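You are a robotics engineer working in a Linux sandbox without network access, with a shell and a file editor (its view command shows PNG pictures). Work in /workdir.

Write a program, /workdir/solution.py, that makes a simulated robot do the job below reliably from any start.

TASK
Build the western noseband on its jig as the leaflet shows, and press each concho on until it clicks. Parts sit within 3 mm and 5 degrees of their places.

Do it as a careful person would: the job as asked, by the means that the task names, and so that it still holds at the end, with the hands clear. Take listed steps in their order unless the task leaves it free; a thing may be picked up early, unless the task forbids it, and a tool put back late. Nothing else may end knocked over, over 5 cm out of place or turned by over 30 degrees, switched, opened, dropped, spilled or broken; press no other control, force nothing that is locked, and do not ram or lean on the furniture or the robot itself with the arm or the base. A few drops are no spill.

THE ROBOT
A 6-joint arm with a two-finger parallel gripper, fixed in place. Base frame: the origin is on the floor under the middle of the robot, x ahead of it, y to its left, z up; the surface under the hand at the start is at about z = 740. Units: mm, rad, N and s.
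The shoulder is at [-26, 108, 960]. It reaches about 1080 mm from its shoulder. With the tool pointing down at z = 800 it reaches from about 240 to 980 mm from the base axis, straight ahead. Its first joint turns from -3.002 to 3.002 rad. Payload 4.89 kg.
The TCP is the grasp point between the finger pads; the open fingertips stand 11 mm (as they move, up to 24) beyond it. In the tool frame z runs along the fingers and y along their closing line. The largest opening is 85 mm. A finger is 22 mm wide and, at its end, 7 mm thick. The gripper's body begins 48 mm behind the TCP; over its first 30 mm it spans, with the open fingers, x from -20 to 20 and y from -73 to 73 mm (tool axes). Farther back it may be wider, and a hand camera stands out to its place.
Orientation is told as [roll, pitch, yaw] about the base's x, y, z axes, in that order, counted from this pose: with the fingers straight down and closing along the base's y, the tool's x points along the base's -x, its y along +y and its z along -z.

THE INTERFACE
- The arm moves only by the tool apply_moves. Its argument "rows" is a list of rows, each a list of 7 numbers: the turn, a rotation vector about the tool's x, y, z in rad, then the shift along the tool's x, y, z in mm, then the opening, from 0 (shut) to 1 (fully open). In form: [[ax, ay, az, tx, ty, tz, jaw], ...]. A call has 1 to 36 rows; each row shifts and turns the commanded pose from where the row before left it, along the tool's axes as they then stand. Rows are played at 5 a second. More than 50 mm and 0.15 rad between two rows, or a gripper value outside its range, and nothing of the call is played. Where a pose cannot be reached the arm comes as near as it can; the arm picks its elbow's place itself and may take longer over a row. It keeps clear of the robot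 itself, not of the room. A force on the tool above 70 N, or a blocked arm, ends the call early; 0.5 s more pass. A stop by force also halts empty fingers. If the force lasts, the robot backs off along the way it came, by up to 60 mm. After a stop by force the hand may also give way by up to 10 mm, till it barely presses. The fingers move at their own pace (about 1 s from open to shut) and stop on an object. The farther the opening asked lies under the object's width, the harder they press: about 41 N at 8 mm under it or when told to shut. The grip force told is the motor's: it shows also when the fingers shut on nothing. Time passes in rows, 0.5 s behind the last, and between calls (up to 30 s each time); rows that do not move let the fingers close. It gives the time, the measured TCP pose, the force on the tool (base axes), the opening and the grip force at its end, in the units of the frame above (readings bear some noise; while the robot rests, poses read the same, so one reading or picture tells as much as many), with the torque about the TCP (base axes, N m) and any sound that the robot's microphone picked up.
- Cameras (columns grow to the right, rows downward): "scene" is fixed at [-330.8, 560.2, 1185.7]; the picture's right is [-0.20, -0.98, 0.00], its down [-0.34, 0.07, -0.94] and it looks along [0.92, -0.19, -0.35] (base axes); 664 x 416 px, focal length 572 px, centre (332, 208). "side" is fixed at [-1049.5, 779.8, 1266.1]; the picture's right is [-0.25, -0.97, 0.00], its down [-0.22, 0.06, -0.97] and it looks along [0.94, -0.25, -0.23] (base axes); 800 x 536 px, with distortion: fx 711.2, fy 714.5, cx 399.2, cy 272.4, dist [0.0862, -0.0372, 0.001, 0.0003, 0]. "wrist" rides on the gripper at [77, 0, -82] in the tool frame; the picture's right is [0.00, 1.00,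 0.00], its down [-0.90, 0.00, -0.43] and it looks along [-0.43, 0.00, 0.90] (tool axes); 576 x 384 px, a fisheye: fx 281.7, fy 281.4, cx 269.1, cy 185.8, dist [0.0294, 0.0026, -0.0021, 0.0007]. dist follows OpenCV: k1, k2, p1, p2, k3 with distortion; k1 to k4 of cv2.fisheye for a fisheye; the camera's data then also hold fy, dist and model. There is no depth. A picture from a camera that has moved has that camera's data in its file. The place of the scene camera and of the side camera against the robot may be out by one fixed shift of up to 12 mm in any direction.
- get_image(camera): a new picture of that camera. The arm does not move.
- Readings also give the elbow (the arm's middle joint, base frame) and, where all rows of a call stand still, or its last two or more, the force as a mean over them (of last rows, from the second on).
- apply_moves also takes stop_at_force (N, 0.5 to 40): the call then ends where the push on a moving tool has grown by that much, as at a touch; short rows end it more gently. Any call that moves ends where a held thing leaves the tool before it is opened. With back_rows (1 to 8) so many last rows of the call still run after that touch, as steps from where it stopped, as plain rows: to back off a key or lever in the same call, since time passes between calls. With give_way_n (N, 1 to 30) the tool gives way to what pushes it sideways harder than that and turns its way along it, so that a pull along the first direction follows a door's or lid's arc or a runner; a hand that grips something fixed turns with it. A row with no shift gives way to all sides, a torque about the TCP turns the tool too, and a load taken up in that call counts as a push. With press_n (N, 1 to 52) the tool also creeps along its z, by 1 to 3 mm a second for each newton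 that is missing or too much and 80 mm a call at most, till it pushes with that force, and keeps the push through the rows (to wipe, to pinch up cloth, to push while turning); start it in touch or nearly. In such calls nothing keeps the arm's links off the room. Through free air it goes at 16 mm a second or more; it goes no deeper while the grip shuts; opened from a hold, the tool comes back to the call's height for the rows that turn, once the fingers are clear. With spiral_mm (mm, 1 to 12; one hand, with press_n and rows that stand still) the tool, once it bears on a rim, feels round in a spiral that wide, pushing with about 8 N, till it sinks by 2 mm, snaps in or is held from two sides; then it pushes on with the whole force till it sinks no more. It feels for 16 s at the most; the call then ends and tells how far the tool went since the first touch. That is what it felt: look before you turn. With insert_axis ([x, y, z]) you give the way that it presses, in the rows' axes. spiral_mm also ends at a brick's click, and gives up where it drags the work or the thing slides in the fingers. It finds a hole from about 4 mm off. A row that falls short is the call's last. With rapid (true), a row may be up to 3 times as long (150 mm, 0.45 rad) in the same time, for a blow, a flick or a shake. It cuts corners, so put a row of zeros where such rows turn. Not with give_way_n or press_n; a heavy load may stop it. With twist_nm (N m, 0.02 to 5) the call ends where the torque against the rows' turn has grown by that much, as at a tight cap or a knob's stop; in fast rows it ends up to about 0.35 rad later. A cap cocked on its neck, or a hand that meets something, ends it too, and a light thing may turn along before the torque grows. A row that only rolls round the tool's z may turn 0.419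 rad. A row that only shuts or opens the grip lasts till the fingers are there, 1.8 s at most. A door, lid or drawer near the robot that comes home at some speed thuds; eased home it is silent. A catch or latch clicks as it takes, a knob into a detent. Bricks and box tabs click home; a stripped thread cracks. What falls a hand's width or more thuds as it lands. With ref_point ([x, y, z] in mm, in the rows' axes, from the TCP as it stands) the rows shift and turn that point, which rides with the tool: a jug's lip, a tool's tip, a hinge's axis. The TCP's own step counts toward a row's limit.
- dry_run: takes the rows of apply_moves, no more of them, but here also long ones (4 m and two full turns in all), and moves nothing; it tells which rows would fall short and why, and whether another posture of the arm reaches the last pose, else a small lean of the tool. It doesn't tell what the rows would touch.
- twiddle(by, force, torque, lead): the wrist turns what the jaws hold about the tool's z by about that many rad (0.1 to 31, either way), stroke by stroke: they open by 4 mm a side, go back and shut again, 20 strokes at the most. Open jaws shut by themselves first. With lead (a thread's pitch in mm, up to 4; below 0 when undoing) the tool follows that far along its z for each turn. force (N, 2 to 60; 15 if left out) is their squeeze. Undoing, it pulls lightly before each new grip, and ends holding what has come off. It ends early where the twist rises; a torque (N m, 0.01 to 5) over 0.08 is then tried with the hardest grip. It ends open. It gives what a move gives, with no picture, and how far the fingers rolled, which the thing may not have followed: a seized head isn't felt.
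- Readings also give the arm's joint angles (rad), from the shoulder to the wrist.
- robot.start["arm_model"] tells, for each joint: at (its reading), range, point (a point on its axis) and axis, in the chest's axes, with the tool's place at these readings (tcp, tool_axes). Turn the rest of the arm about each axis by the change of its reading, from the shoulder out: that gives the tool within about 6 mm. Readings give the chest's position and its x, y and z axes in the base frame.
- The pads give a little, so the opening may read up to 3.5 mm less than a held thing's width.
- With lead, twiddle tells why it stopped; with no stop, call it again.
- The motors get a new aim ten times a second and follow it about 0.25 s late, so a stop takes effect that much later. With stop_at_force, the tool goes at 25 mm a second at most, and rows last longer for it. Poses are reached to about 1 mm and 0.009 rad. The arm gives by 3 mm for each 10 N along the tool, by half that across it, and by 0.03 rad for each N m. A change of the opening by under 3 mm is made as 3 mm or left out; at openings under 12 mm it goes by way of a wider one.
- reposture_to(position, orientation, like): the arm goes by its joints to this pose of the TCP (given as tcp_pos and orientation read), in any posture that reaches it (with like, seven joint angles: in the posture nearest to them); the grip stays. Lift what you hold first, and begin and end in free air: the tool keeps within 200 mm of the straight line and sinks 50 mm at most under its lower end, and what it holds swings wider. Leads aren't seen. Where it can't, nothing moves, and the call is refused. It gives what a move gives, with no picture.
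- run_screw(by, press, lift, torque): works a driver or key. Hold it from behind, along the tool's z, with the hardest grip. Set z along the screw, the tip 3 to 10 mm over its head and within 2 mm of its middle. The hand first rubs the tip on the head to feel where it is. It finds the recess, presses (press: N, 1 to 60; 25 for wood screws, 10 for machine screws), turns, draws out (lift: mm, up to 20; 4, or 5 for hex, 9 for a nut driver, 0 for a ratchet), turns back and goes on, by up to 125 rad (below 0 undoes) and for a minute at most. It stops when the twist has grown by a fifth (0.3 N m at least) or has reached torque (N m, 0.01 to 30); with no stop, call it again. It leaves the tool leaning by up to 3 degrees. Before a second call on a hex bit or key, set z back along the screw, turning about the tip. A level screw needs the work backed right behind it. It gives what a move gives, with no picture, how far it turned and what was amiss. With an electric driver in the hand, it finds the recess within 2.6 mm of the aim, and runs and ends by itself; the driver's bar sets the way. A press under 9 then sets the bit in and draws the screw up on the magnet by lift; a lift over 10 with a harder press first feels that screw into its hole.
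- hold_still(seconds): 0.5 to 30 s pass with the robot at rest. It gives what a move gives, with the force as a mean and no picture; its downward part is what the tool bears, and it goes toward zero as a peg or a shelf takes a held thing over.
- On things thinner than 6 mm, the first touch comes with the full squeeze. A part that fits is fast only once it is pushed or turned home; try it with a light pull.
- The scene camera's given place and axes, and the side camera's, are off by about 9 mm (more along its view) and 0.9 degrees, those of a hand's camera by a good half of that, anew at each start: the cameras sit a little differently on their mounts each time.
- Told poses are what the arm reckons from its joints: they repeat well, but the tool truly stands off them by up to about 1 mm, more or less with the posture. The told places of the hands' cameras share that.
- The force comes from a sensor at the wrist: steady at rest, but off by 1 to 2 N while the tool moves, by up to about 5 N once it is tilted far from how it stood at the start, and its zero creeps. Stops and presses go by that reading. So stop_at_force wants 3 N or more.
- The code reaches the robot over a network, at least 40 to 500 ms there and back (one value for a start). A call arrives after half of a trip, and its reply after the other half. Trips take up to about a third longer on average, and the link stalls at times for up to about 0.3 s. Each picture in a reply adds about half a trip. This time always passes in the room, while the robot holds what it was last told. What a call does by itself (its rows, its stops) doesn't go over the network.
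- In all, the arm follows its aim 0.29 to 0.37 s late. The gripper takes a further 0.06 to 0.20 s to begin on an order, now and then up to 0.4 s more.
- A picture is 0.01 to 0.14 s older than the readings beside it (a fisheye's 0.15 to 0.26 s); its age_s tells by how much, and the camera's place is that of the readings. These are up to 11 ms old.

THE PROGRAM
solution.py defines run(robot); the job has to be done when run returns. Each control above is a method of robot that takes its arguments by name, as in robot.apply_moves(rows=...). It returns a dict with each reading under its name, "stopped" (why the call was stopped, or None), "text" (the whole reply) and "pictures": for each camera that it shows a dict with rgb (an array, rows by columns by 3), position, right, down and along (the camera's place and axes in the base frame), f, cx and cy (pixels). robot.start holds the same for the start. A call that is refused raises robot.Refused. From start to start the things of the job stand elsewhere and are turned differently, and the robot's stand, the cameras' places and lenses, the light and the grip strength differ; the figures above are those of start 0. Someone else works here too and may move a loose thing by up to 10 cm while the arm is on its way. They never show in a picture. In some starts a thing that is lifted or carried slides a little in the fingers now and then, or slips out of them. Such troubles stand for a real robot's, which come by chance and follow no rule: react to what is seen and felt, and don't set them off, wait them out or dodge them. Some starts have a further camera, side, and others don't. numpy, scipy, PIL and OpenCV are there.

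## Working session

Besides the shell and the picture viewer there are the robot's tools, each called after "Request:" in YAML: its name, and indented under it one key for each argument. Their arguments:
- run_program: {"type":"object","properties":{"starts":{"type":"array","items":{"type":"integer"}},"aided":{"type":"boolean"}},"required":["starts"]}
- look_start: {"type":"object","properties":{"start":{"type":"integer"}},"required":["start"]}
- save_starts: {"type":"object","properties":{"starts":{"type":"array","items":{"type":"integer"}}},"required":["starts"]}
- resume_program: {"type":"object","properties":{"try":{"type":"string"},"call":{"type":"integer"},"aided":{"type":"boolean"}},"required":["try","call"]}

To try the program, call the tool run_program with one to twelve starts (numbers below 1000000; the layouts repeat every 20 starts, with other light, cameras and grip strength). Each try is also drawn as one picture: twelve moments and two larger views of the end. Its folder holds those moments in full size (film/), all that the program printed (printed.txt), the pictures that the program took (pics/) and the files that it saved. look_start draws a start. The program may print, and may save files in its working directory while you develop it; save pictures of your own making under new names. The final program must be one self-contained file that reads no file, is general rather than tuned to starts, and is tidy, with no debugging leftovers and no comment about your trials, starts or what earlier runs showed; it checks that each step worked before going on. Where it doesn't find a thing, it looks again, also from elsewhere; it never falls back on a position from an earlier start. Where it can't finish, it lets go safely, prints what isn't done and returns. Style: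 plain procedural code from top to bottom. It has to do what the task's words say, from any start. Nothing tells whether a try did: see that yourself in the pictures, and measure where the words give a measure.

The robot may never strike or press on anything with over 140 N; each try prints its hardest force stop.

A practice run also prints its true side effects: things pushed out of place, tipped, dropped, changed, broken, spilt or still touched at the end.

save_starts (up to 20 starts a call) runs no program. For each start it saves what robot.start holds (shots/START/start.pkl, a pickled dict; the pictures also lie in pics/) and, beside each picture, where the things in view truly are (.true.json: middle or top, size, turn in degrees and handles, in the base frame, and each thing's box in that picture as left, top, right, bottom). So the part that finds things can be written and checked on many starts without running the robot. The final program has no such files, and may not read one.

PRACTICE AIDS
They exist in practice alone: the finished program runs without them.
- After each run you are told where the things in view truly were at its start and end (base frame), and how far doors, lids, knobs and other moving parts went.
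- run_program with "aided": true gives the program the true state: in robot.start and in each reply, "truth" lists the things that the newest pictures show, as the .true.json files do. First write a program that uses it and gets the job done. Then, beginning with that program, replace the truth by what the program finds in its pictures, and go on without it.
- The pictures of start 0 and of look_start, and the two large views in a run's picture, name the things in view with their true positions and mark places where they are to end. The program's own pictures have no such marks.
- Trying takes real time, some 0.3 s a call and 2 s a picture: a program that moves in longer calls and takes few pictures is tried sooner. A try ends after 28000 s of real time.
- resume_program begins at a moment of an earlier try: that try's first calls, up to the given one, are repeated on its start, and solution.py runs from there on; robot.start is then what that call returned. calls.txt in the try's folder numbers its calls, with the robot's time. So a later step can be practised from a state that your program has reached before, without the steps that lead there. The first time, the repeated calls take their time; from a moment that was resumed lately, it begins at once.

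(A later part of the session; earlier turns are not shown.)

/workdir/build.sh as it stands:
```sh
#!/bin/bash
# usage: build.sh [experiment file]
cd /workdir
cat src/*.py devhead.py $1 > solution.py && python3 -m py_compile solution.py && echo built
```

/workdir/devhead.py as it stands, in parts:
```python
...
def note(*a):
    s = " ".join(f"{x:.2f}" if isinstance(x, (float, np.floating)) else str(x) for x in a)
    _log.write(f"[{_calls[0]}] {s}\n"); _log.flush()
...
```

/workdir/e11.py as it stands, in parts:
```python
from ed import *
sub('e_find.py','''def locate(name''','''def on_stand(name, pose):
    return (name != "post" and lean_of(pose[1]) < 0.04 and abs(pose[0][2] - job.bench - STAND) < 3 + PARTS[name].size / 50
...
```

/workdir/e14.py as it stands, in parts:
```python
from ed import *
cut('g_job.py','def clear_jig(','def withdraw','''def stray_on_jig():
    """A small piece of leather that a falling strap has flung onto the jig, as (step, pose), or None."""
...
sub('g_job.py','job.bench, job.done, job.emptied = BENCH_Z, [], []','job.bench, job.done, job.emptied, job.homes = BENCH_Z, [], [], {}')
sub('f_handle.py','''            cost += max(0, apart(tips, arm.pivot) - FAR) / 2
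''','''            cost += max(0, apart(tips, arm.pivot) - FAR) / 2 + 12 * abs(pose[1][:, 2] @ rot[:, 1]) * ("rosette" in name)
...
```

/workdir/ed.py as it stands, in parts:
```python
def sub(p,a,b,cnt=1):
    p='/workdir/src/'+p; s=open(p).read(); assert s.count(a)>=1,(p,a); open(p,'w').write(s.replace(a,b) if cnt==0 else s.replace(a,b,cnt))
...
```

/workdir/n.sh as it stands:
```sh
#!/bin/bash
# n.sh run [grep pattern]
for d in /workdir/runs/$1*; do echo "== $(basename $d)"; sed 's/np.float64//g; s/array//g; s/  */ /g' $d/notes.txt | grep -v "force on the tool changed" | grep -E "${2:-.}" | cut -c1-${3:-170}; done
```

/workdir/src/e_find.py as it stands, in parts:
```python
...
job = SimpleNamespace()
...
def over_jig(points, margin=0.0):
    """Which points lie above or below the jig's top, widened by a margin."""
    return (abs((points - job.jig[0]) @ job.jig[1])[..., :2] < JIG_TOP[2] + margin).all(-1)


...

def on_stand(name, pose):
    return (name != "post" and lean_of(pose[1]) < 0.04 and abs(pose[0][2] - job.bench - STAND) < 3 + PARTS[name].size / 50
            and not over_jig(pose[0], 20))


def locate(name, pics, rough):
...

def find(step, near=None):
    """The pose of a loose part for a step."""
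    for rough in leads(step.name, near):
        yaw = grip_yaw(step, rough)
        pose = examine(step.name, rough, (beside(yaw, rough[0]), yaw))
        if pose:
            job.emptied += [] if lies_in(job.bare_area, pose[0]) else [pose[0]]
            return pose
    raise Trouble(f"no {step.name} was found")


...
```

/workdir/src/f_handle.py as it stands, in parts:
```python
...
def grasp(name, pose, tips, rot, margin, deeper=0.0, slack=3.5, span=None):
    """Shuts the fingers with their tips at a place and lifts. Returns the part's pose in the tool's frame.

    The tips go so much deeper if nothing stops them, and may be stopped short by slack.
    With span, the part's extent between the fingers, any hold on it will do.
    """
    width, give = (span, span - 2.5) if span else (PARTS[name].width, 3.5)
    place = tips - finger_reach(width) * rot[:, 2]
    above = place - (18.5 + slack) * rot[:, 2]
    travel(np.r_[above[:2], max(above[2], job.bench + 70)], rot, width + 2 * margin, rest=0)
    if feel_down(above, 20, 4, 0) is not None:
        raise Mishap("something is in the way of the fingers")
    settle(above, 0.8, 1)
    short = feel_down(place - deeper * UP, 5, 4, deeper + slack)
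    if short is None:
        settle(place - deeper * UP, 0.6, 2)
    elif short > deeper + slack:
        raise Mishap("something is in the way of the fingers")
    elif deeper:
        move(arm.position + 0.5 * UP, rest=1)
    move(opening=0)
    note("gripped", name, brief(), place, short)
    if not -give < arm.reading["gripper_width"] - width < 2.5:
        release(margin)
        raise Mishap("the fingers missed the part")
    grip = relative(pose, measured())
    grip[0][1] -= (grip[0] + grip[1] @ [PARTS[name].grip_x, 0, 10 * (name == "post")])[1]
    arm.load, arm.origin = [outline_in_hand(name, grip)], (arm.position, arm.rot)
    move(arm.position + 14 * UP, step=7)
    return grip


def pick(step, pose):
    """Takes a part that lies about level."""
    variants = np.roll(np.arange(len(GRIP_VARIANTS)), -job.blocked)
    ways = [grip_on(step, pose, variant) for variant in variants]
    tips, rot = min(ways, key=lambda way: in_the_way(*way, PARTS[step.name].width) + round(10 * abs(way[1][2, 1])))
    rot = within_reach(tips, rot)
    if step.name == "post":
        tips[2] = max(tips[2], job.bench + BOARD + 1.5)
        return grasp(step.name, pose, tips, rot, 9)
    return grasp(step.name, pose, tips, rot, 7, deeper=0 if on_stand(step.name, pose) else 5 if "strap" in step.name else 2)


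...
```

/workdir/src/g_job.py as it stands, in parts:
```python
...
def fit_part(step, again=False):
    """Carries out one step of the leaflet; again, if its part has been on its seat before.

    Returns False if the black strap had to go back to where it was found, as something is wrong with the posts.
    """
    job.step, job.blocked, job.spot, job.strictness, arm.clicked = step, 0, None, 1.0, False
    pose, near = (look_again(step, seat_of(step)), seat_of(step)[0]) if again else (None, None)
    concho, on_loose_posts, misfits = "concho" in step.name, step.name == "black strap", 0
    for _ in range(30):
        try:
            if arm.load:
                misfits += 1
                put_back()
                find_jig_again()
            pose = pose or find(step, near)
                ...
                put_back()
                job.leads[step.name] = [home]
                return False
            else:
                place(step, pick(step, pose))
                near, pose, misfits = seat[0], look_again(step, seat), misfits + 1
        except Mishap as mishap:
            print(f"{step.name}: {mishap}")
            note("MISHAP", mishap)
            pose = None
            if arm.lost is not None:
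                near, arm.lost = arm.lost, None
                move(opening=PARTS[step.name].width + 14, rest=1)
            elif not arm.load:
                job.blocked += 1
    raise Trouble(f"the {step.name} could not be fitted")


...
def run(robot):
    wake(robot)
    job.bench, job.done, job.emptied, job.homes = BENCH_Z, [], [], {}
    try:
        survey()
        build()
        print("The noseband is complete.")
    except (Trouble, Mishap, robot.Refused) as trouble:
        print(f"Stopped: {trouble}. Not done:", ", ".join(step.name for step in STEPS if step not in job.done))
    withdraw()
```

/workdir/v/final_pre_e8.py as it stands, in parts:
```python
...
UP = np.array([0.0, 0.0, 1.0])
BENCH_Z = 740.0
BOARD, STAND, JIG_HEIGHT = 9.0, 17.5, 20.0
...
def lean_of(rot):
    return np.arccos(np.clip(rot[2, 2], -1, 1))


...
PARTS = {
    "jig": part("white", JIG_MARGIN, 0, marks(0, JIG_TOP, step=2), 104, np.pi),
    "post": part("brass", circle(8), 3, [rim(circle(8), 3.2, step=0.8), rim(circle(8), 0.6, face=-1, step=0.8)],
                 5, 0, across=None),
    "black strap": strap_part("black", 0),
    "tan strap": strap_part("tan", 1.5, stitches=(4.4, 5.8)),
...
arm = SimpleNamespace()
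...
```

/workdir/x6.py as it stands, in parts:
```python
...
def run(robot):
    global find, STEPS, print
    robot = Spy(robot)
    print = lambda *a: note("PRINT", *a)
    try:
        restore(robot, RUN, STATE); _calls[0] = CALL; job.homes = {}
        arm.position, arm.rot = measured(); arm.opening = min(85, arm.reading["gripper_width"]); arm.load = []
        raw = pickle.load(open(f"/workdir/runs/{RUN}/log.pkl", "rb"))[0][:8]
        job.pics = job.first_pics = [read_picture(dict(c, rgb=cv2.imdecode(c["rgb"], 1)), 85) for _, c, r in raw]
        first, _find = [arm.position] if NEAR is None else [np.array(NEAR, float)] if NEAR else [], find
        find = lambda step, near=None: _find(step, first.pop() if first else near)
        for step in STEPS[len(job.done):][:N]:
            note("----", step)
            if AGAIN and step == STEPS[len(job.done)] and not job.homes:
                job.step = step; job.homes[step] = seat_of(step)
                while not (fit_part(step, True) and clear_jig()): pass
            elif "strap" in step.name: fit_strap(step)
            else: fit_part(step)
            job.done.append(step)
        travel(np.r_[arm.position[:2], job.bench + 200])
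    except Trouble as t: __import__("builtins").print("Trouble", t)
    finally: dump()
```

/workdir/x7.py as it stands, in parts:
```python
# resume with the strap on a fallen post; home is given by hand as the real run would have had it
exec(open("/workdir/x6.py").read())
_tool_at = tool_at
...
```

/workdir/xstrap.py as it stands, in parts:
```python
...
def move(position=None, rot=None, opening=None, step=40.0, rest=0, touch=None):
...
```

```bash
cd /workdir && python3 - <<'E'
from ed import *
sub('e_find.py','''def on_stand(name, pose):
    return (name != "post" and lean_of(pose[1]) < 0.04 and abs(pose[0][2] - job.bench - STAND) < 3 + PARTS[name].size / 50
            and not over_jig(pose[0], 20))
''','''def on_stand(name, pose):
    """Whether a part still rests on its stand, so that its height is known."""
    return (name != "post" and not job.upset and lean_of(pose[1]) < 0.04 and not over_jig(pose[0], 20)
            and abs(pose[0][2] - job.bench - STAND) < 3 + PARTS[name].size / 50)
''')
sub('f_handle.py','''    With span, the part's extent between the fingers, any hold on it will do.
    """
    width, give = (span, span - 2.5) if span else (PARTS[name].width, 3.5)
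''','''    With span, the part's extent between the fingers, it may turn in them as they shut.
    """
    width, give = (span, 8 if "strap" in name else span - 2.5) if span else (PARTS[name].width, 3.5)
''')
sub('f_handle.py','''    move(opening=0)
    note("gripped"''','''    move(opening=width - give - 6 if width - give > 18 else 0)
    note("gripped"''')
sub('f_handle.py','''    move(arm.position + 14 * UP, step=7)
    return grip''','''    move(arm.position + 14 * UP, opening=0, step=7)
    return grip''')
sub('f_handle.py','''else 5 if "strap" in step.name else 2)''','''else 7 if "strap" in step.name else 2)''')
sub('g_job.py','''    job.step, job.blocked, job.spot, job.strictness, arm.clicked = step, 0, None, 1.0, False
''','''    job.step, job.blocked, job.spot, job.strictness, job.upset, arm.clicked = step, 0, None, 1.0, again, False
''')
sub('g_job.py','''            note("MISHAP", mishap)
            pose = None
''','''            note("MISHAP", mishap)
            pose, job.upset = None, True
''')
sub('g_job.py','''    job.bench, job.done, job.emptied, job.homes = BENCH_Z, [], [], {}''','''    job.bench, job.done, job.emptied, job.homes, job.upset = BENCH_Z, [], [], {}, False''')
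E
cat >> x6.py <<'E'

_fp = fit_part
def fit_part(step, again=False):
    return _fp(step, again)
E
python3 - <<'E'
s=open('/workdir/x6.py').read()
s=s[:s.index('\n_fp = fit_part')]
s=s.replace("find = lambda step, near=None: _find(step, first.pop() if first else near)","""def find(step, near=None):
            if first: job.upset = True
            return _find(step, first.pop() if first else near)""")
s=s.replace("job.homes = {}\n","job.homes = {}; job.upset = False\n")
open('/workdir/x6.py','w').write(s)
E
echo '["041_start160", 223, 235, 2, null]' > x6.json && ./build.sh x6.py
```

```text
built
```

Request:
resume_program:
  try: "041_start160"
  call: 235

```text
start 160: the program ran to its end; ended at 1040 s after 225 calls; force stops 0; side effects: none; picture: runs/042_start160/film.png
truly, at the start (base frame, mm): noseband jig middle [621.0, 322.0, 750.0], turned 21.0 degrees; rivet post middle [294.0, 460.0, 750.0], turned -148.0 degrees; rivet post middle [443.0, 462.0, 759.0], turned 118.0 degrees; rivet post middle [284.0, 610.0, 759.0], turned 47.0 degrees; rivet post middle [375.0, 397.0, 759.0], turned 37.0 degrees; rivet post middle [426.0, 426.0, 759.0], turned -33.0 degrees; black backing strap middle [483.0, 660.0, 760.0], turned -45.0 degrees; tan stitched strap middle [908.0, 212.0, 760.0], turned -42.0 degrees; turquoise diamond middle [850.0, 148.0, 759.0], turned -42.0 degrees; black rosette middle [357.0, 664.0, 759.0], turned -45.0 degrees; black rosette middle [778.0, 214.0, 759.0], turned -42.0 degrees; red rosette middle [422.0, 599.0, 759.0], turned -45.0 degrees; red rosette middle [923.0, 83.0, 759.0], turned -42.0 degrees; natural rosette middle [487.0, 534.0, 759.0], turned -45.0 degrees; dee clip middle [330.0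, 580.0, 761.0], turned -45.0 degrees; dee clip middle [408.0, 503.0, 761.0], turned -45.0 degrees
truly, at the end (base frame, mm): noseband jig middle [621.0, 322.0, 750.0], turned 21.0 degrees; rivet post middle [565.0, 301.0, 767.0], turned -180.0 degrees; rivet post middle [677.0, 344.0, 767.0], turned 97.0 degrees; rivet post middle [517.0, 283.0, 767.0], turned 1.0 degrees; rivet post middle [621.0, 323.0, 767.0], turned 13.0 degrees; rivet post middle [726.0, 363.0, 767.0], turned -57.0 degrees; black backing strap middle [621.0, 322.0, 762.0], turned 21.0 degrees; tan stitched strap middle [622.0, 323.0, 765.0], turned 21.0 degrees; turquoise diamond middle [621.0, 323.0, 768.0], turned 21.0 degrees; black rosette middle [357.0, 664.0, 759.0], turned -45.0 degrees; black rosette middle [779.0, 194.0, 756.0], turned -20.0 degrees; red rosette middle [422.0, 599.0, 759.0], turned -45.0 degrees; red rosette middle [923.0, 82.0, 759.0], turned -42.0 degrees; natural rosette middle [487.0, 534.0, 759.0], turned -45.0 degrees; dee clip middle [330.0, 580.0, 761.0], turned -45.0 degrees; dee clip middle [408.0, 503.0, 761.0], turned -45.0 degrees
```

```bash
cd /workdir && ./n.sh 042 "." 190 | grep -vE "felt|seated|jig \[" | head -90
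```

```text
== 042_start160
[235] ---- Step(name='tan strap', along=0, height=3)
[240] candidates tan strap [(0.99, 846, 217)]
[244] examine tan strap (([842. , 227.96, 757.86]), (137.8), (0.0)) 0.48 0.81
[250] gripped tan strap [844.12 230. 775.09] o[0.018, 0.0, -0.74] F[2.3, 2.8, 9.6] w63.9/4.5 [842. 227.96 771.3 ] 4.39
[251] PRINT tan strap: the fingers missed the part
[251] MISHAP the fingers missed the part
[256] candidates tan strap [(0.98, 844, 219)]
[260] examine tan strap (([841.65, 227.36, 758.07]), (137.9), (0.0)) 0.48 0.82
[265] gripped tan strap [837.83 236.01 774.68] o[0.021, 0.0, -0.733] F[3.8, 2.8, 11.7] w64.4/5.4 [834.98 233.4 771.5 ] 3.98
[266] PRINT tan strap: the fingers missed the part
[266] MISHAP the fingers missed the part
[271] candidates tan strap [(0.97, 844, 218)]
[275] examine tan strap (([841.56, 227.13, 757.78]), (137.9), (0.0)) 0.49 0.82
[283] roomy [((3.5), -42, 4, 31), ((3.7), -42, 4, 42), ((3.7), -42, 4, 42), ((4.0), -42, 4, 55)]
[290] gripped tan strap [932.16 145.83 780.57] o[-0.002, 0.005, -0.737] F[0.5, -0.3, 1.8] w16.0/0.0 [932.09 145.36 778.73] 4.64
[291] PRINT tan strap: the fingers missed the part
[291] MISHAP the fingers missed the part
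[296] candidates tan strap [(0.98, 843, 218)]
[300] examine tan strap (([842.96, 226.07, 758.45]), (138.4), (4.7)) 0.55 0.81
[305] ! [831.88 236.28 775.29] o[0.072, 0.03, -0.723] F[0.8, -0.4, 2.8] w58.8/1.8 ['stopped in row 1: the held thing left the tool; the commanded pose is now the measured one']
[306] gripped tan strap [830.98 235.88 773.39] o[0.078, 0.027, -0.721] F[2.1, -1.0, 9.4] w63.2/3.7 [829.92 236.28 772.43] 3.96
[307] PRINT tan strap: the fingers missed the part
[307] MISHAP the fingers missed the part
[312] candidates tan strap [(0.98, 841, 217)]
[316] examine tan strap (([840.57, 222.73, 756.33]), (139.5), (0.0)) 0.52 0.83
[321] gripped tan strap [855.07 214.16 774.96] o[0.019, -0.001, -0.707] F[2.1, 2.7, 10.5] w63.9/4.4 [853.5 211.69 769.77] 5.69
[322] PRINT tan strap: the fingers missed the part
[322] MISHAP the fingers missed the part
[327] candidates tan strap [(0.98, 839, 217)]
[331] examine tan strap (([840.07, 221.88, 756.31]), (139.5), (0.0)) 0.52 0.83
[339] roomy [((4.0), -41, 4, 55), ((6.6), -41, 4, 42), ((8.2), -41, 4, 42), ((9.6), -41, 4, 55)]
[343] gripped tan strap [763.95 286.72 773.99] o[0.003, -0.001, -0.709] F[1.0, -1.4, 1.5] w41.1/25.6 [764.05 286.84 776.03] None
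[352] examine tan strap (([862.26, 248.66, 761.27]), (139.4), (0.0)) 0.58 0.83
[356] gripped tan strap [862.1 248.66 767.98] o[-0.002, 0.002, -0.71] F[0.7, -1.2, 1.3] w70.7/25.5 [862.26 248.66 774.7 ] None
[363] in hand 0 [-0.23 0.08 0.28] [-0.01 -0.91 0.1 ] [0.42 0.52 0.53]
[369] down [-0.34 0.77 -8.25]
[375] examine tan strap (([620.43, 323.15, 764.87]), (20.5), (0.0)) 0.63 0.87
[377] stray? 0.93 Step(name='diamond', along=0, height=6)
[381] examine diamond (([681.71, 317.46, 768.27]), (70.7), (0.0)) 0.73 1.00
[389] clear spot [336.08 506.18 745.17] 53.58 True
[393] gripped diamond [683.25 314.65 787.99] o[0.002, -0.003, 1.923] F[0.8, -1.2, 5.9] w44.4/22.9 [682.79 314.51 787.64] None
[398] stand [-0.33 -0.39 0.59] [1.7, -0.9, 1.2]
[403] stray? 0 None
[407] examine tan strap (([620.68, 323.12, 764.74]), (20.8), (0.0)) 0.62 0.98
[409] stray? 0 None
[409] ---- Step(name='diamond', along=0, height=6)
[409] candidates diamond [(0.85, 850, 148)]
[413] examine diamond (([855.3 , 148.67, 759.86]), (137.4), (0.0)) 0.04 0.00
[417] candidates diamond []
[434] candidates diamond [(1.5, 335, 502)]
[438] examine diamond (([335.48, 505.42, 750.03]), (24.0), (0.0)) 0.86 1.00
[444] gripped diamond [335.05 505.62 770.62] o[0.0, 0.0, -0.265] F[-0.2, -2.5, 11.7] w44.9/22.5 [335.48 505.42 769.4 ] None
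[448] in hand 0 [-0.34 0.02 -0.53] [-0.06 -0.63 0.71] [0.77 0.8 0.8 ]
[453] down [ 0.52 0.28 -1.34]
[459] examine diamond (([620.38, 322.39, 768.43]), (20.3), (0.0)) 0.77 1.00
```

```bash
cd /workdir && ./build.sh xstrap.py
```

```text
built
```

Request:
run_program:
  starts: [161,162,163,165,166,170]

```text
start 161: the program ran to its end; ended at 1251 s after 715 calls; force stops 0; side effects: none; picture: runs/043_start161/film.png
truly, at the start (base frame, mm): noseband jig middle [605.0, 562.0, 750.0], turned -45.0 degrees; rivet post middle [201.0, 691.0, 750.0], turned 1.0 degrees; rivet post middle [245.0, 786.0, 759.0], turned -67.0 degrees; rivet post middle [311.0, 693.0, 759.0], turned -60.0 degrees; rivet post middle [332.0, 611.0, 759.0], turned -108.0 degrees; rivet post middle [380.0, 615.0, 759.0], turned -180.0 degrees; black backing strap middle [448.0, 837.0, 760.0], turned -45.0 degrees; tan stitched strap middle [888.0, 367.0, 760.0], turned -48.0 degrees; turquoise diamond middle [824.0, 310.0, 759.0], turned -48.0 degrees; black rosette middle [322.0, 841.0, 759.0], turned -45.0 degrees; black rosette middle [759.0, 383.0, 759.0], turned -48.0 degrees; red rosette middle [387.0, 776.0, 759.0], turned -45.0 degrees; red rosette middle [889.0, 237.0, 759.0], turned -48.0 degrees; natural rosette middle [452.0, 711.0, 759.0], turned -45.0 degrees; dee clip middle [295.0, 757.0, 761.0], turned -45.0 degrees; dee clip middle [373.0, 679.0, 761.0], turned -45.0 degrees
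truly, at the end (base frame, mm): noseband jig middle [605.0, 562.0, 750.0], turned -45.0 degrees; rivet post middle [525.0, 642.0, 767.0], turned -23.0 degrees; rivet post middle [562.0, 605.0, 767.0], turned -93.0 degrees; rivet post middle [605.0, 563.0, 767.0], turned -79.0 degrees; rivet post middle [647.0, 520.0, 767.0], turned -100.0 degrees; rivet post middle [684.0, 483.0, 767.0], turned 156.0 degrees; black backing strap middle [605.0, 562.0, 762.0], turned -45.0 degrees; tan stitched strap middle [605.0, 562.0, 765.0], turned -45.0 degrees; turquoise diamond middle [604.0, 563.0, 768.0], turned -44.0 degrees; black rosette middle [647.0, 520.0, 768.0], turned -144.0 degrees; black rosette middle [562.0, 605.0, 768.0], turned 156.0 degrees; red rosette middle [647.0, 520.0, 771.0], turned -164.0 degrees; red rosette middle [562.0, 605.0, 771.0], turned 115.0 degrees; natural rosette middle [605.0, 563.0, 771.0], turned 36.0 degrees; dee clip middle [695.0, 472.0, 770.0], turned -43.0 degrees; dee clip middle [514.0, 652.0, 770.0], turned 138.0 degrees
post: the part slipped out of the fingers
black rosette: the part slipped out of the fingers
The noseband is complete.

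start 162: the program ran to its end; ended at 1451 s after 822 calls; force stops 0; side effects: none; picture: runs/043_start162/film.png
truly, at the start (base frame, mm): noseband jig middle [593.0, 501.0, 750.0], turned 36.0 degrees; rivet post middle [244.0, 640.0, 745.0], turned 148.0 degrees; rivet post middle [224.0, 726.0, 759.0], turned 28.0 degrees; rivet post middle [331.0, 560.0, 750.0], turned 18.0 degrees; rivet post middle [317.0, 649.0, 759.0], turned -172.0 degrees; rivet post middle [289.0, 701.0, 759.0], turned -147.0 degrees; black backing strap middle [448.0, 837.0, 760.0], turned -45.0 degrees; tan stitched strap middle [854.0, 405.0, 760.0], turned -44.0 degrees; turquoise diamond middle [794.0, 343.0, 759.0], turned -44.0 degrees; black rosette middle [322.0, 841.0, 759.0], turned -45.0 degrees; black rosette middle [724.0, 412.0, 759.0], turned -44.0 degrees; red rosette middle [387.0, 776.0, 759.0], turned -45.0 degrees; red rosette middle [865.0, 275.0, 759.0], turned -44.0 degrees; natural rosette middle [452.0, 711.0, 759.0], turned -45.0 degrees; dee clip middle [295.0, 757.0, 761.0], turned -45.0 degrees; dee clip middle [373.0, 679.0, 761.0], turned -45.0 degrees
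truly, at the end (base frame, mm): noseband jig middle [593.0, 501.0, 750.0], turned 36.0 degrees; rivet post middle [545.0, 465.0, 767.0], turned -2.0 degrees; rivet post middle [502.0, 435.0, 767.0], turned -5.0 degrees; rivet post middle [684.0, 567.0, 767.0], turned -3.0 degrees; rivet post middle [642.0, 536.0, 767.0], turned 161.0 degrees; rivet post middle [593.0, 501.0, 767.0], turned -177.0 degrees; black backing strap middle [593.0, 501.0, 762.0], turned 36.0 degrees; tan stitched strap middle [593.0, 501.0, 765.0], turned 36.0 degrees; turquoise diamond middle [594.0, 501.0, 768.0], turned 38.0 degrees; black rosette middle [642.0, 536.0, 768.0], turned -63.0 degrees; black rosette middle [545.0, 465.0, 768.0], turned -105.0 degrees; red rosette middle [642.0, 536.0, 771.0], turned 16.0 degrees; red rosette middle [545.0, 465.0, 771.0], turned -45.0 degrees; natural rosette middle [593.0, 500.0, 771.0], turned -62.0 degrees; dee clip middle [696.0, 575.0, 770.0], turned 36.0 degrees; dee clip middle [490.0, 426.0, 770.0], turned -145.0 degrees
black rosette: the part slipped out of the fingers
The noseband is complete.

start 163: the program ran to its end; ended at 2831 s after 1345 calls; force stops 0; side effects: none; picture: runs/043_start163/film.png
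truly, at the start (base frame, mm): noseband jig middle [668.0, 351.0, 750.0], turned -115.0 degrees; rivet post middle [322.0, 500.0, 750.0], turned -70.0 degrees; rivet post middle [367.0, 443.0, 745.0], turned -72.0 degrees; rivet post middle [272.0, 605.0, 759.0], turned -113.0 degrees; rivet post middle [470.0, 468.0, 759.0], turned 143.0 degrees; rivet post middle [412.0, 496.0, 759.0], turned -80.0 degrees; black backing strap middle [518.0, 695.0, 760.0], turned -45.0 degrees; tan stitched strap middle [950.0, 264.0, 760.0], turned -45.0 degrees; turquoise diamond middle [889.0, 203.0, 759.0], turned -45.0 degrees; black rosette middle [392.0, 699.0, 759.0], turned -45.0 degrees; black rosette middle [820.0, 272.0, 759.0], turned -45.0 degrees; red rosette middle [458.0, 634.0, 759.0], turned -45.0 degrees; red rosette middle [958.0, 134.0, 759.0], turned -45.0 degrees; natural rosette middle [523.0, 569.0, 759.0], turned -45.0 degrees; dee clip middle [366.0, 616.0, 761.0], turned -45.0 degrees; dee clip middle [443.0, 538.0, 761.0], turned -45.0 degrees
truly, at the end (base frame, mm): noseband jig middle [668.0, 351.0, 750.0], turned -115.0 degrees; rivet post middle [693.0, 405.0, 767.0], turned -100.0 degrees; rivet post middle [668.0, 350.0, 767.0], turned -106.0 degrees; rivet post middle [716.0, 453.0, 767.0], turned -148.0 degrees; rivet post middle [621.0, 250.0, 767.0], turned 122.0 degrees; rivet post middle [643.0, 296.0, 767.0], turned -97.0 degrees; black backing strap middle [668.0, 351.0, 762.0], turned -115.0 degrees; tan stitched strap middle [668.0, 351.0, 765.0], turned -115.0 degrees; turquoise diamond middle [668.0, 350.0, 768.0], turned -112.0 degrees; black rosette middle [643.0, 296.0, 768.0], turned -53.0 degrees; black rosette middle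 [693.0, 405.0, 768.0], turned -16.0 degrees; red rosette middle [694.0, 405.0, 771.0], turned -54.0 degrees; red rosette middle [643.0, 297.0, 771.0], turned 6.0 degrees; natural rosette middle [668.0, 351.0, 771.0], turned -35.0 degrees; dee clip middle [614.0, 236.0, 770.0], turned -115.0 degrees; dee clip middle [344.0, 577.0, 752.0], turned 144.0 degrees
diamond: the part slipped out of the fingers
The noseband is complete.

start 165: the program ran to its end; ended at 1721 s after 822 calls; force stops 0; side effects: none; picture: runs/043_start165/film.png
truly, at the start (base frame, mm): noseband jig middle [640.0, 456.0, 750.0], turned -45.0 degrees; rivet post middle [227.0, 598.0, 752.0], turned 176.0 degrees; rivet post middle [327.0, 497.0, 750.0], turned -166.0 degrees; rivet post middle [304.0, 542.0, 759.0], turned 74.0 degrees; rivet post middle [441.0, 512.0, 759.0], turned -86.0 degrees; rivet post middle [266.0, 669.0, 759.0], turned -100.0 degrees; black backing strap middle [483.0, 730.0, 760.0], turned -45.0 degrees; tan stitched strap middle [917.0, 276.0, 760.0], turned -46.0 degrees; turquoise diamond middle [855.0, 217.0, 759.0], turned -46.0 degrees; black rosette middle [357.0, 735.0, 759.0], turned -45.0 degrees; black rosette middle [787.0, 288.0, 759.0], turned -46.0 degrees; red rosette middle [422.0, 670.0, 759.0], turned -45.0 degrees; red rosette middle [923.0, 146.0, 759.0], turned -46.0 degrees; natural rosette middle [487.0, 605.0, 759.0], turned -45.0 degrees; dee clip middle [330.0, 651.0, 761.0], turned -45.0 degrees; dee clip middle [408.0, 573.0, 761.0], turned -45.0 degrees
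truly, at the end (base frame, mm): noseband jig middle [640.0, 456.0, 750.0], turned -45.0 degrees; rivet post middle [560.0, 535.0, 767.0], turned 79.0 degrees; rivet post middle [682.0, 414.0, 767.0], turned 168.0 degrees; rivet post middle [640.0, 456.0, 767.0], turned 47.0 degrees; rivet post middle [719.0, 378.0, 767.0], turned -113.0 degrees; rivet post middle [597.0, 498.0, 767.0], turned -124.0 degrees; black backing strap middle [639.0, 456.0, 762.0], turned -45.0 degrees; tan stitched strap middle [640.0, 456.0, 765.0], turned -45.0 degrees; turquoise diamond middle [855.0, 217.0, 759.0], turned -46.0 degrees; black rosette middle [357.0, 735.0, 759.0], turned -45.0 degrees; black rosette middle [787.0, 288.0, 759.0], turned -46.0 degrees; red rosette middle [422.0, 670.0, 759.0], turned -45.0 degrees; red rosette middle [923.0, 146.0, 759.0], turned -46.0 degrees; natural rosette middle [487.0, 605.0, 759.0], turned -45.0 degrees; dee clip middle [330.0, 651.0, 761.0], turned -45.0 degrees; dee clip middle [408.0, 573.0, 761.0], turned -45.0 degrees
tan strap: the part slipped out of the fingers
Stopped: the tan strap could not be fitted. Not done: tan strap, diamond, black rosette, black rosette, dee clip, dee clip, natural rosette, red rosette, red rosette, star concho, silver concho, silver concho, brass concho, brass concho

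start 166: the program ran to its end; ended at 2254 s after 1187 calls; force stops 0; side effects: none; picture: runs/043_start166/film.png
truly, at the start (base frame, mm): noseband jig middle [605.0, 491.0, 750.0], turned -45.0 degrees; rivet post middle [210.0, 675.0, 759.0], turned -45.0 degrees; rivet post middle [355.0, 511.0, 759.0], turned -8.0 degrees; rivet post middle [202.0, 611.0, 745.0], turned 76.0 degrees; rivet post middle [267.0, 606.0, 759.0], turned 133.0 degrees; rivet post middle [231.0, 708.0, 759.0], turned 32.0 degrees; black backing strap middle [448.0, 766.0, 760.0], turned -45.0 degrees; tan stitched strap middle [870.0, 304.0, 760.0], turned -44.0 degrees; turquoise diamond middle [810.0, 243.0, 759.0], turned -44.0 degrees; black rosette middle [322.0, 770.0, 759.0], turned -45.0 degrees; black rosette middle [740.0, 312.0, 759.0], turned -44.0 degrees; red rosette middle [387.0, 705.0, 759.0], turned -45.0 degrees; red rosette middle [880.0, 174.0, 759.0], turned -44.0 degrees; natural rosette middle [452.0, 640.0, 759.0], turned -45.0 degrees; dee clip middle [295.0, 686.0, 761.0], turned -45.0 degrees; dee clip middle [373.0, 609.0, 761.0], turned -45.0 degrees
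truly, at the end (base frame, mm): noseband jig middle [605.0, 491.0, 750.0], turned -45.0 degrees; rivet post middle [526.0, 571.0, 767.0], turned -79.0 degrees; rivet post middle [685.0, 412.0, 767.0], turned -33.0 degrees; rivet post middle [605.0, 491.0, 767.0], turned -11.0 degrees; rivet post middle [648.0, 449.0, 767.0], turned 101.0 degrees; rivet post middle [562.0, 534.0, 767.0], turned 7.0 degrees; black backing strap middle [605.0, 491.0, 762.0], turned -45.0 degrees; tan stitched strap middle [605.0, 492.0, 765.0], turned -45.0 degrees; turquoise diamond middle [605.0, 492.0, 768.0], turned 135.0 degrees; black rosette middle [647.0, 449.0, 768.0], turned -145.0 degrees; black rosette middle [562.0, 534.0, 768.0], turned 55.0 degrees; red rosette middle [562.0, 534.0, 771.0], turned 115.0 degrees; red rosette middle [647.0, 449.0, 771.0], turned -82.0 degrees; natural rosette middle [605.0, 492.0, 771.0], turned -144.0 degrees; dee clip middle [696.0, 402.0, 770.0], turned -44.0 degrees; dee clip middle [515.0, 582.0, 770.0], turned 135.0 degrees
post: the part slipped out of the fingers
post: the part slipped out of the fingers
post: the jig was moved
The noseband is complete.

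start 170: the program ran to its end; ended at 1428 s after 675 calls; force stops 0; side effects: none; picture: runs/043_start170/film.png
truly, at the start (base frame, mm): noseband jig middle [607.0, 366.0, 750.0], turned -132.0 degrees; rivet post middle [270.0, 569.0, 759.0], turned -167.0 degrees; rivet post middle [348.0, 406.0, 752.0], turned 164.0 degrees; rivet post middle [361.0, 530.0, 759.0], turned 13.0 degrees; rivet post middle [411.0, 446.0, 759.0], turned 61.0 degrees; rivet post middle [316.0, 438.0, 750.0], turned 85.0 degrees; black backing strap middle [483.0, 660.0, 760.0], turned -45.0 degrees; tan stitched strap middle [883.0, 239.0, 760.0], turned -43.0 degrees; turquoise diamond middle [824.0, 176.0, 759.0], turned -43.0 degrees; black rosette middle [357.0, 664.0, 759.0], turned -45.0 degrees; black rosette middle [753.0, 243.0, 759.0], turned -43.0 degrees; red rosette middle [422.0, 599.0, 759.0], turned -45.0 degrees; red rosette middle [896.0, 109.0, 759.0], turned -43.0 degrees; natural rosette middle [487.0, 534.0, 759.0], turned -45.0 degrees; dee clip middle [330.0, 580.0, 761.0], turned -45.0 degrees; dee clip middle [408.0, 503.0, 761.0], turned -45.0 degrees
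truly, at the end (base frame, mm): noseband jig middle [607.0, 366.0, 750.0], turned -132.0 degrees; rivet post middle [683.0, 448.0, 767.0], turned 151.0 degrees; rivet post middle [567.0, 321.0, 767.0], turned 51.0 degrees; rivet post middle [648.0, 409.0, 767.0], turned -10.0 degrees; rivet post middle [531.0, 283.0, 767.0], turned 42.0 degrees; rivet post middle [608.0, 366.0, 767.0], turned 58.0 degrees; black backing strap middle [607.0, 365.0, 762.0], turned -132.0 degrees; tan stitched strap middle [608.0, 365.0, 765.0], turned -133.0 degrees; turquoise diamond middle [608.0, 366.0, 768.0], turned -133.0 degrees; black rosette middle [567.0, 321.0, 768.0], turned -57.0 degrees; black rosette middle [648.0, 410.0, 768.0], turned -33.0 degrees; red rosette middle [648.0, 410.0, 771.0], turned -33.0 degrees; red rosette middle [566.0, 321.0, 771.0], turned 24.0 degrees; natural rosette middle [607.0, 366.0, 771.0], turned -33.0 degrees; dee clip middle [521.0, 272.0, 770.0], turned -132.0 degrees; dee clip middle [694.0, 459.0, 770.0], turned 46.0 degrees
post: the part slipped out of the fingers
red rosette: the part slipped out of the fingers
The noseband is complete.
```

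```bash
cd /workdir && ./n.sh 043_start163 "." 170 | sed -n '/dee clip., along=-112/,/natural rosette., along/p' | grep -vE "felt|jig \[" | head -80
```

```text
[467] ---- Step(name='dee clip', along=-112, height=6)
[467] candidates dee clip [(1.13, 608, 427), (0.87, 434, 549), (0.82, 356, 627), (0.71, 395, 700), (0.71, 814, 271), (0.57, 759, 133), (0.55, 468, 731), (0.53, 556, 645),
[471] examine dee clip (([613.64, 424.82, 760.93]), (-111.6), (0.0)) 0.07 0.05
[475] candidates dee clip [(1.01, 574, 258), (0.84, 439, 542), (0.75, 737, 426), (0.68, 688, 596), (0.65, 605, 322), (0.65, 740, 477), (0.65, 659, 258), (0.63, 685, 481),
[479] examine dee clip (([652.48, 417.44, 767.52]), (51.3), (0.0)) 0.29 0.96
[483] examine dee clip (([624.96, 373.12, 768.1 ]), (-112.1), (0.0)) 0.26 0.77
[487] examine dee clip (([589.32, 273.97, 754.12]), (-114.1), (0.0)) 0.25 1.00
[491] examine dee clip (([690.48, 486.42, 753.76]), (-25.4), (0.0)) 0.32 0.82
[495] examine dee clip (([742. , 440.35, 758.36]), (-101.2), (0.0)) 0.25 0.97
[499] examine dee clip (([433.43, 548.99, 758.69]), (-44.8), (0.0)) 0.73 0.68
[503] gripped dee clip [435.64 547.44 778.79] o[-0.002, 0.0, -0.784] F[0.7, 0.5, 0.1] w21.6/29.2 [435.47 547.55 778.91] None
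[507] in hand 0 [-0.32 0.04 -0.12] [ 0.02 -0.01 0.44] [0.73 0.73 0.74]
[509] down [-0.22 -0.11 -2.48]
[515] examine dee clip (([715.28, 451.92, 767. ]), (65.7), (0.0)) 0.72 0.86
[515] seated? [-0.63 -0.05 1.03] 0.69 0.00
[515] ---- Step(name='dee clip', along=112, height=6)
[519] examine dee clip (([355.44, 626.45, 759.06]), (-45.3), (0.0)) 0.74 0.65
[523] gripped dee clip [357.11 626.02 779.16] o[0.002, 0.002, 2.355] F[0.3, 0.3, -0.3] w21.6/28.6 [357.17 625.83 778.91] None
[527] in hand 0 [-0.39 0.06 -0.29] [ 0.01 -0.52 0.31] [0.72 0.71 0.7 ]
[531] down [-0.08 -0.21 -2.41]
[537] examine dee clip (([620.72, 248.81, 767.41]), (-114.3), (0.0)) 0.71 1.00
[537] seated? [0.45 0.1 1.44] 0.62 0.00
[543] check dee clip [0.75] 0.75
[543] seated? [-0.34 -0.48 0.3 ] 1.34 0.00
[543] check black rosette [0.82] 1.00
[543] seated? [-0.02 1.28 0.46] -0.77 0.00
[543] check diamond [0.83] 1.00
[543] seated? [-0.7 0.95 1.61] 2.31 0.00
[543] check black rosette [0.82] 1.00
[543] seated? [-0.07 0.79 0.38] 1.87 0.00
[543] check dee clip [0.76] 0.73
[543] seated? [0.54 0.28 0.61] 0.65 0.00
[543] ---- Step(name='natural rosette', along=0, height=9)
```

```bash
cd /workdir && ./n.sh 043_start165 "." 170 | sed -n '/tan strap., along/,$p' | grep -vE "felt|jig \[|MISHAP" | head -70
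```

```text
[229] ---- Step(name='tan strap', along=0, height=3)
[229] candidates tan strap [(0.76, 920, 278)]
[233] examine tan strap (([917.91, 276.05, 759.91]), (133.6), (0.0)) 0.68 1.00
[238] gripped tan strap [917.47 275.4 771.01] o[-0.002, 0.002, -0.813] F[0.7, -0.3, 0.5] w70.7/28.1 [917.62 275.77 771.05] None
[244] DROP tan strap [641.67 456.7 800.51] [ 0.21 0.96 40.4 ]
[244] PRINT tan strap: dropped on purpose
[250] candidates tan strap [(1.07, 595, 414)]
[254] examine tan strap (([594.32, 418.9 , 755.67]), (135.2), (11.0)) 0.57 1.00
[259] gripped tan strap [595.27 418.48 772.39] o[0.218, -0.002, -0.782] F[4.9, 4.2, 11.6] w63.9/6.8 [592.58 417.02 768.86] 2.93
[260] PRINT tan strap: the fingers missed the part
[265] candidates tan strap [(1.09, 596, 413)]
[269] examine tan strap (([594.38, 419.33, 757.01]), (135.0), (24.1)) 0.69 1.00
[275] ! [588.79 424.55 773.37] o[0.279, 0.002, -0.786] F[2.0, 1.0, 4.1] w59.5/5.6 ['stopped in row 1: the held thing left the tool; the commanded pose is now the measured
[276] ! [587.09 423.65 772.87] o[0.286, -0.006, -0.785] F[3.1, -0.3, 9.6] w60.5/12.1 ['stopped in row 1: the held thing left the tool; the commanded pose is now the measu
[277] gripped tan strap [587.79 424.35 770.37] o[0.284, 0.01, -0.784] F[4.6, 4.2, 22.8] w63.5/18.2 [585.72 423.3 770.11] None
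[278] PRINT tan strap: the fingers missed the part
[283] candidates tan strap [(1.08, 600, 410)]
[287] examine tan strap (([594.61, 418.24, 755.78]), (135.3), (11.3)) 0.58 1.00
[295] roomy [((21.3), -45, 4, 66), ((22.9), -45, 5, 42), ((23.0), -45, 6, 31), ((23.1), -45, 4, 66)]
[300] PRINT tan strap: something is in the way of the fingers
[305] candidates tan strap [(1.09, 597, 413)]
[309] examine tan strap (([594.81, 419.07, 756.54]), (135.2), (23.6)) 0.67 1.00
[314] gripped tan strap [583.4 430.8 771.45] o[0.279, 0.002, -0.777] F[5.0, 3.4, 14.4] w62.0/14.4 [580.42 428.65 769.63] 0.32
[315] PRINT tan strap: the fingers missed the part
[320] candidates tan strap [(1.08, 593, 413)]
[324] examine tan strap (([594.92, 418.31, 756.5 ]), (135.6), (10.2)) 0.57 1.00
[329] gripped tan strap [609.05 407.18 772.82] o[0.202, -0.002, -0.772] F[4.9, 4.5, 11.9] w64.5/7.1 [605.43 404.69 769.68] 2.74
[330] PRINT tan strap: the fingers missed the part
[335] candidates tan strap [(1.09, 597, 413)]
[339] examine tan strap (([595.56, 418.8 , 756.5 ]), (135.3), (23.7)) 0.68 1.00
[347] roomy [((23.9), -45, 4, 62), ((24.2), -45, 9, 40), ((24.7), -45, 12, 29), ((25.4), -45, 11, 29)]
[352] PRINT tan strap: something is in the way of the fingers
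[357] candidates tan strap [(1.08, 597, 413)]
[361] examine tan strap (([595.37, 418.78, 757.02]), (135.3), (24.1)) 0.70 1.00
[366] gripped tan strap [596.27 418.78 773.58] o[0.279, -0.006, -0.778] F[6.2, 6.2, 18.8] w57.7/18.2 [593.05 416.42 770.07] -0.18
[367] PRINT tan strap: the fingers missed the part
[372] candidates tan strap [(1.08, 597, 409)]
[376] examine tan strap (([595.13, 417.54, 756.38]), (135.4), (23.1)) 0.67 1.00
[381] gripped tan strap [588.16 421.79 771.1 ] o[0.277, 0.0, -0.778] F[1.4, 0.5, 15.5] w62.3/8.2 [586.39 421.46 769.43] 0.67
[382] PRINT tan strap: the fingers missed the part
[387] candidates tan strap [(1.09, 597, 408)]
[391] examine tan strap (([593.11, 414.38, 755.63]), (135.2), (9.7)) 0.59 1.00
[399] roomy [((23.2), -45, 5, 42), ((23.5), -45, 4, 42), ((23.5), -45, 4, 31), ((27.7), -45, 4, 66)]
[403] PRINT tan strap: something is in the way of the fingers
[408] candidates tan strap [(1.1, 595, 409)]
[412] examine tan strap (([593.79, 414.54, 753.17]), (135.0), (14.2)) 0.65 1.00
[417] ! [580.33 424.61 771.7 ] o[0.27, 0.0, -0.784] F[1.1, -0.1, 2.2] w62.0/0.9 ['stopped in row 1: the held thing left the tool; the commanded pose is now the measured o
[418] gripped tan strap [580.93 425.01 770.7 ] o[0.266, 0.0, -0.782] F[-0.6, -0.4, 18.7] w63.9/7.3 [579.47 424.19 766.26] 3.24
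[419] PRINT tan strap: the fingers missed the part
[424] candidates tan strap [(1.1, 596, 405)]
[428] examine tan strap (([591.44, 412.91, 754.33]), (135.2), (19.4)) 0.64 1.00
[433] gripped tan strap [603.6 400.81 773.6 ] o[0.274, -0.002, -0.778] F[5.3, 7.0, 16.5] w57.4/19.2 [601.07 398.45 767.28] 2.21
[434] PRINT tan strap: the fingers missed the part
[439] candidates tan strap [(1.1, 593, 404)]
[443] examine tan strap (([590.82, 411.09, 751.6 ]), (134.9), (14.0)) 0.66 1.00
[451] roomy [((24.1), -45, 7, 41), ((24.3), -45, 7, 41), ((37.2), -45, 8, 30), ((37.8), -45, 9, 30)]
[455] PRINT tan strap: something is in the way of the fingers
[460] candidates tan strap [(1.11, 596, 402)]
[464] examine tan strap (([590.92, 411.12, 751.42]), (134.9), (14.0)) 0.68 1.00
[469] gripped tan strap [590.62 410.05 770.5 ] o[0.264, -0.002, -0.782] F[4.8, 4.5, 13.5] w64.5/7.8 [588.6 408.86 764.46] 5.25
[470] PRINT tan strap: the fingers missed the part
[475] candidates tan strap [(1.11, 597, 402)]
[479] examine tan strap (([590.7 , 411.34, 754.03]), (135.1), (18.3)) 0.63 1.00
[484] ! [582.94 414.4 771.2 ] o[0.286, 0.003, -0.781] F[2.4, 2.2, 4.3] w63.2/2.7 ['stopped in row 1: the held thing left the tool; the commanded pose is now the measured 
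[485] gripped tan strap [582.64 414.8 770.4 ] o[0.278, -0.002, -0.784] F[0.5, -2.2, 19.8] w63.9/14.5 [581.85 415.18 767.01] 2.99
[486] PRINT tan strap: the fingers missed the part
[491] candidates tan strap [(1.11, 593, 402)]
[495] examine tan strap (([588.79, 408.21, 748.39]), (135.0), (8.5)) 0.59 1.00
[512] candidates tan strap [(0.81, 583, 391)]
[516] examine tan strap (([588.26, 409.06, 751.15]), (135.2), (13.0)) 0.60 1.00
```

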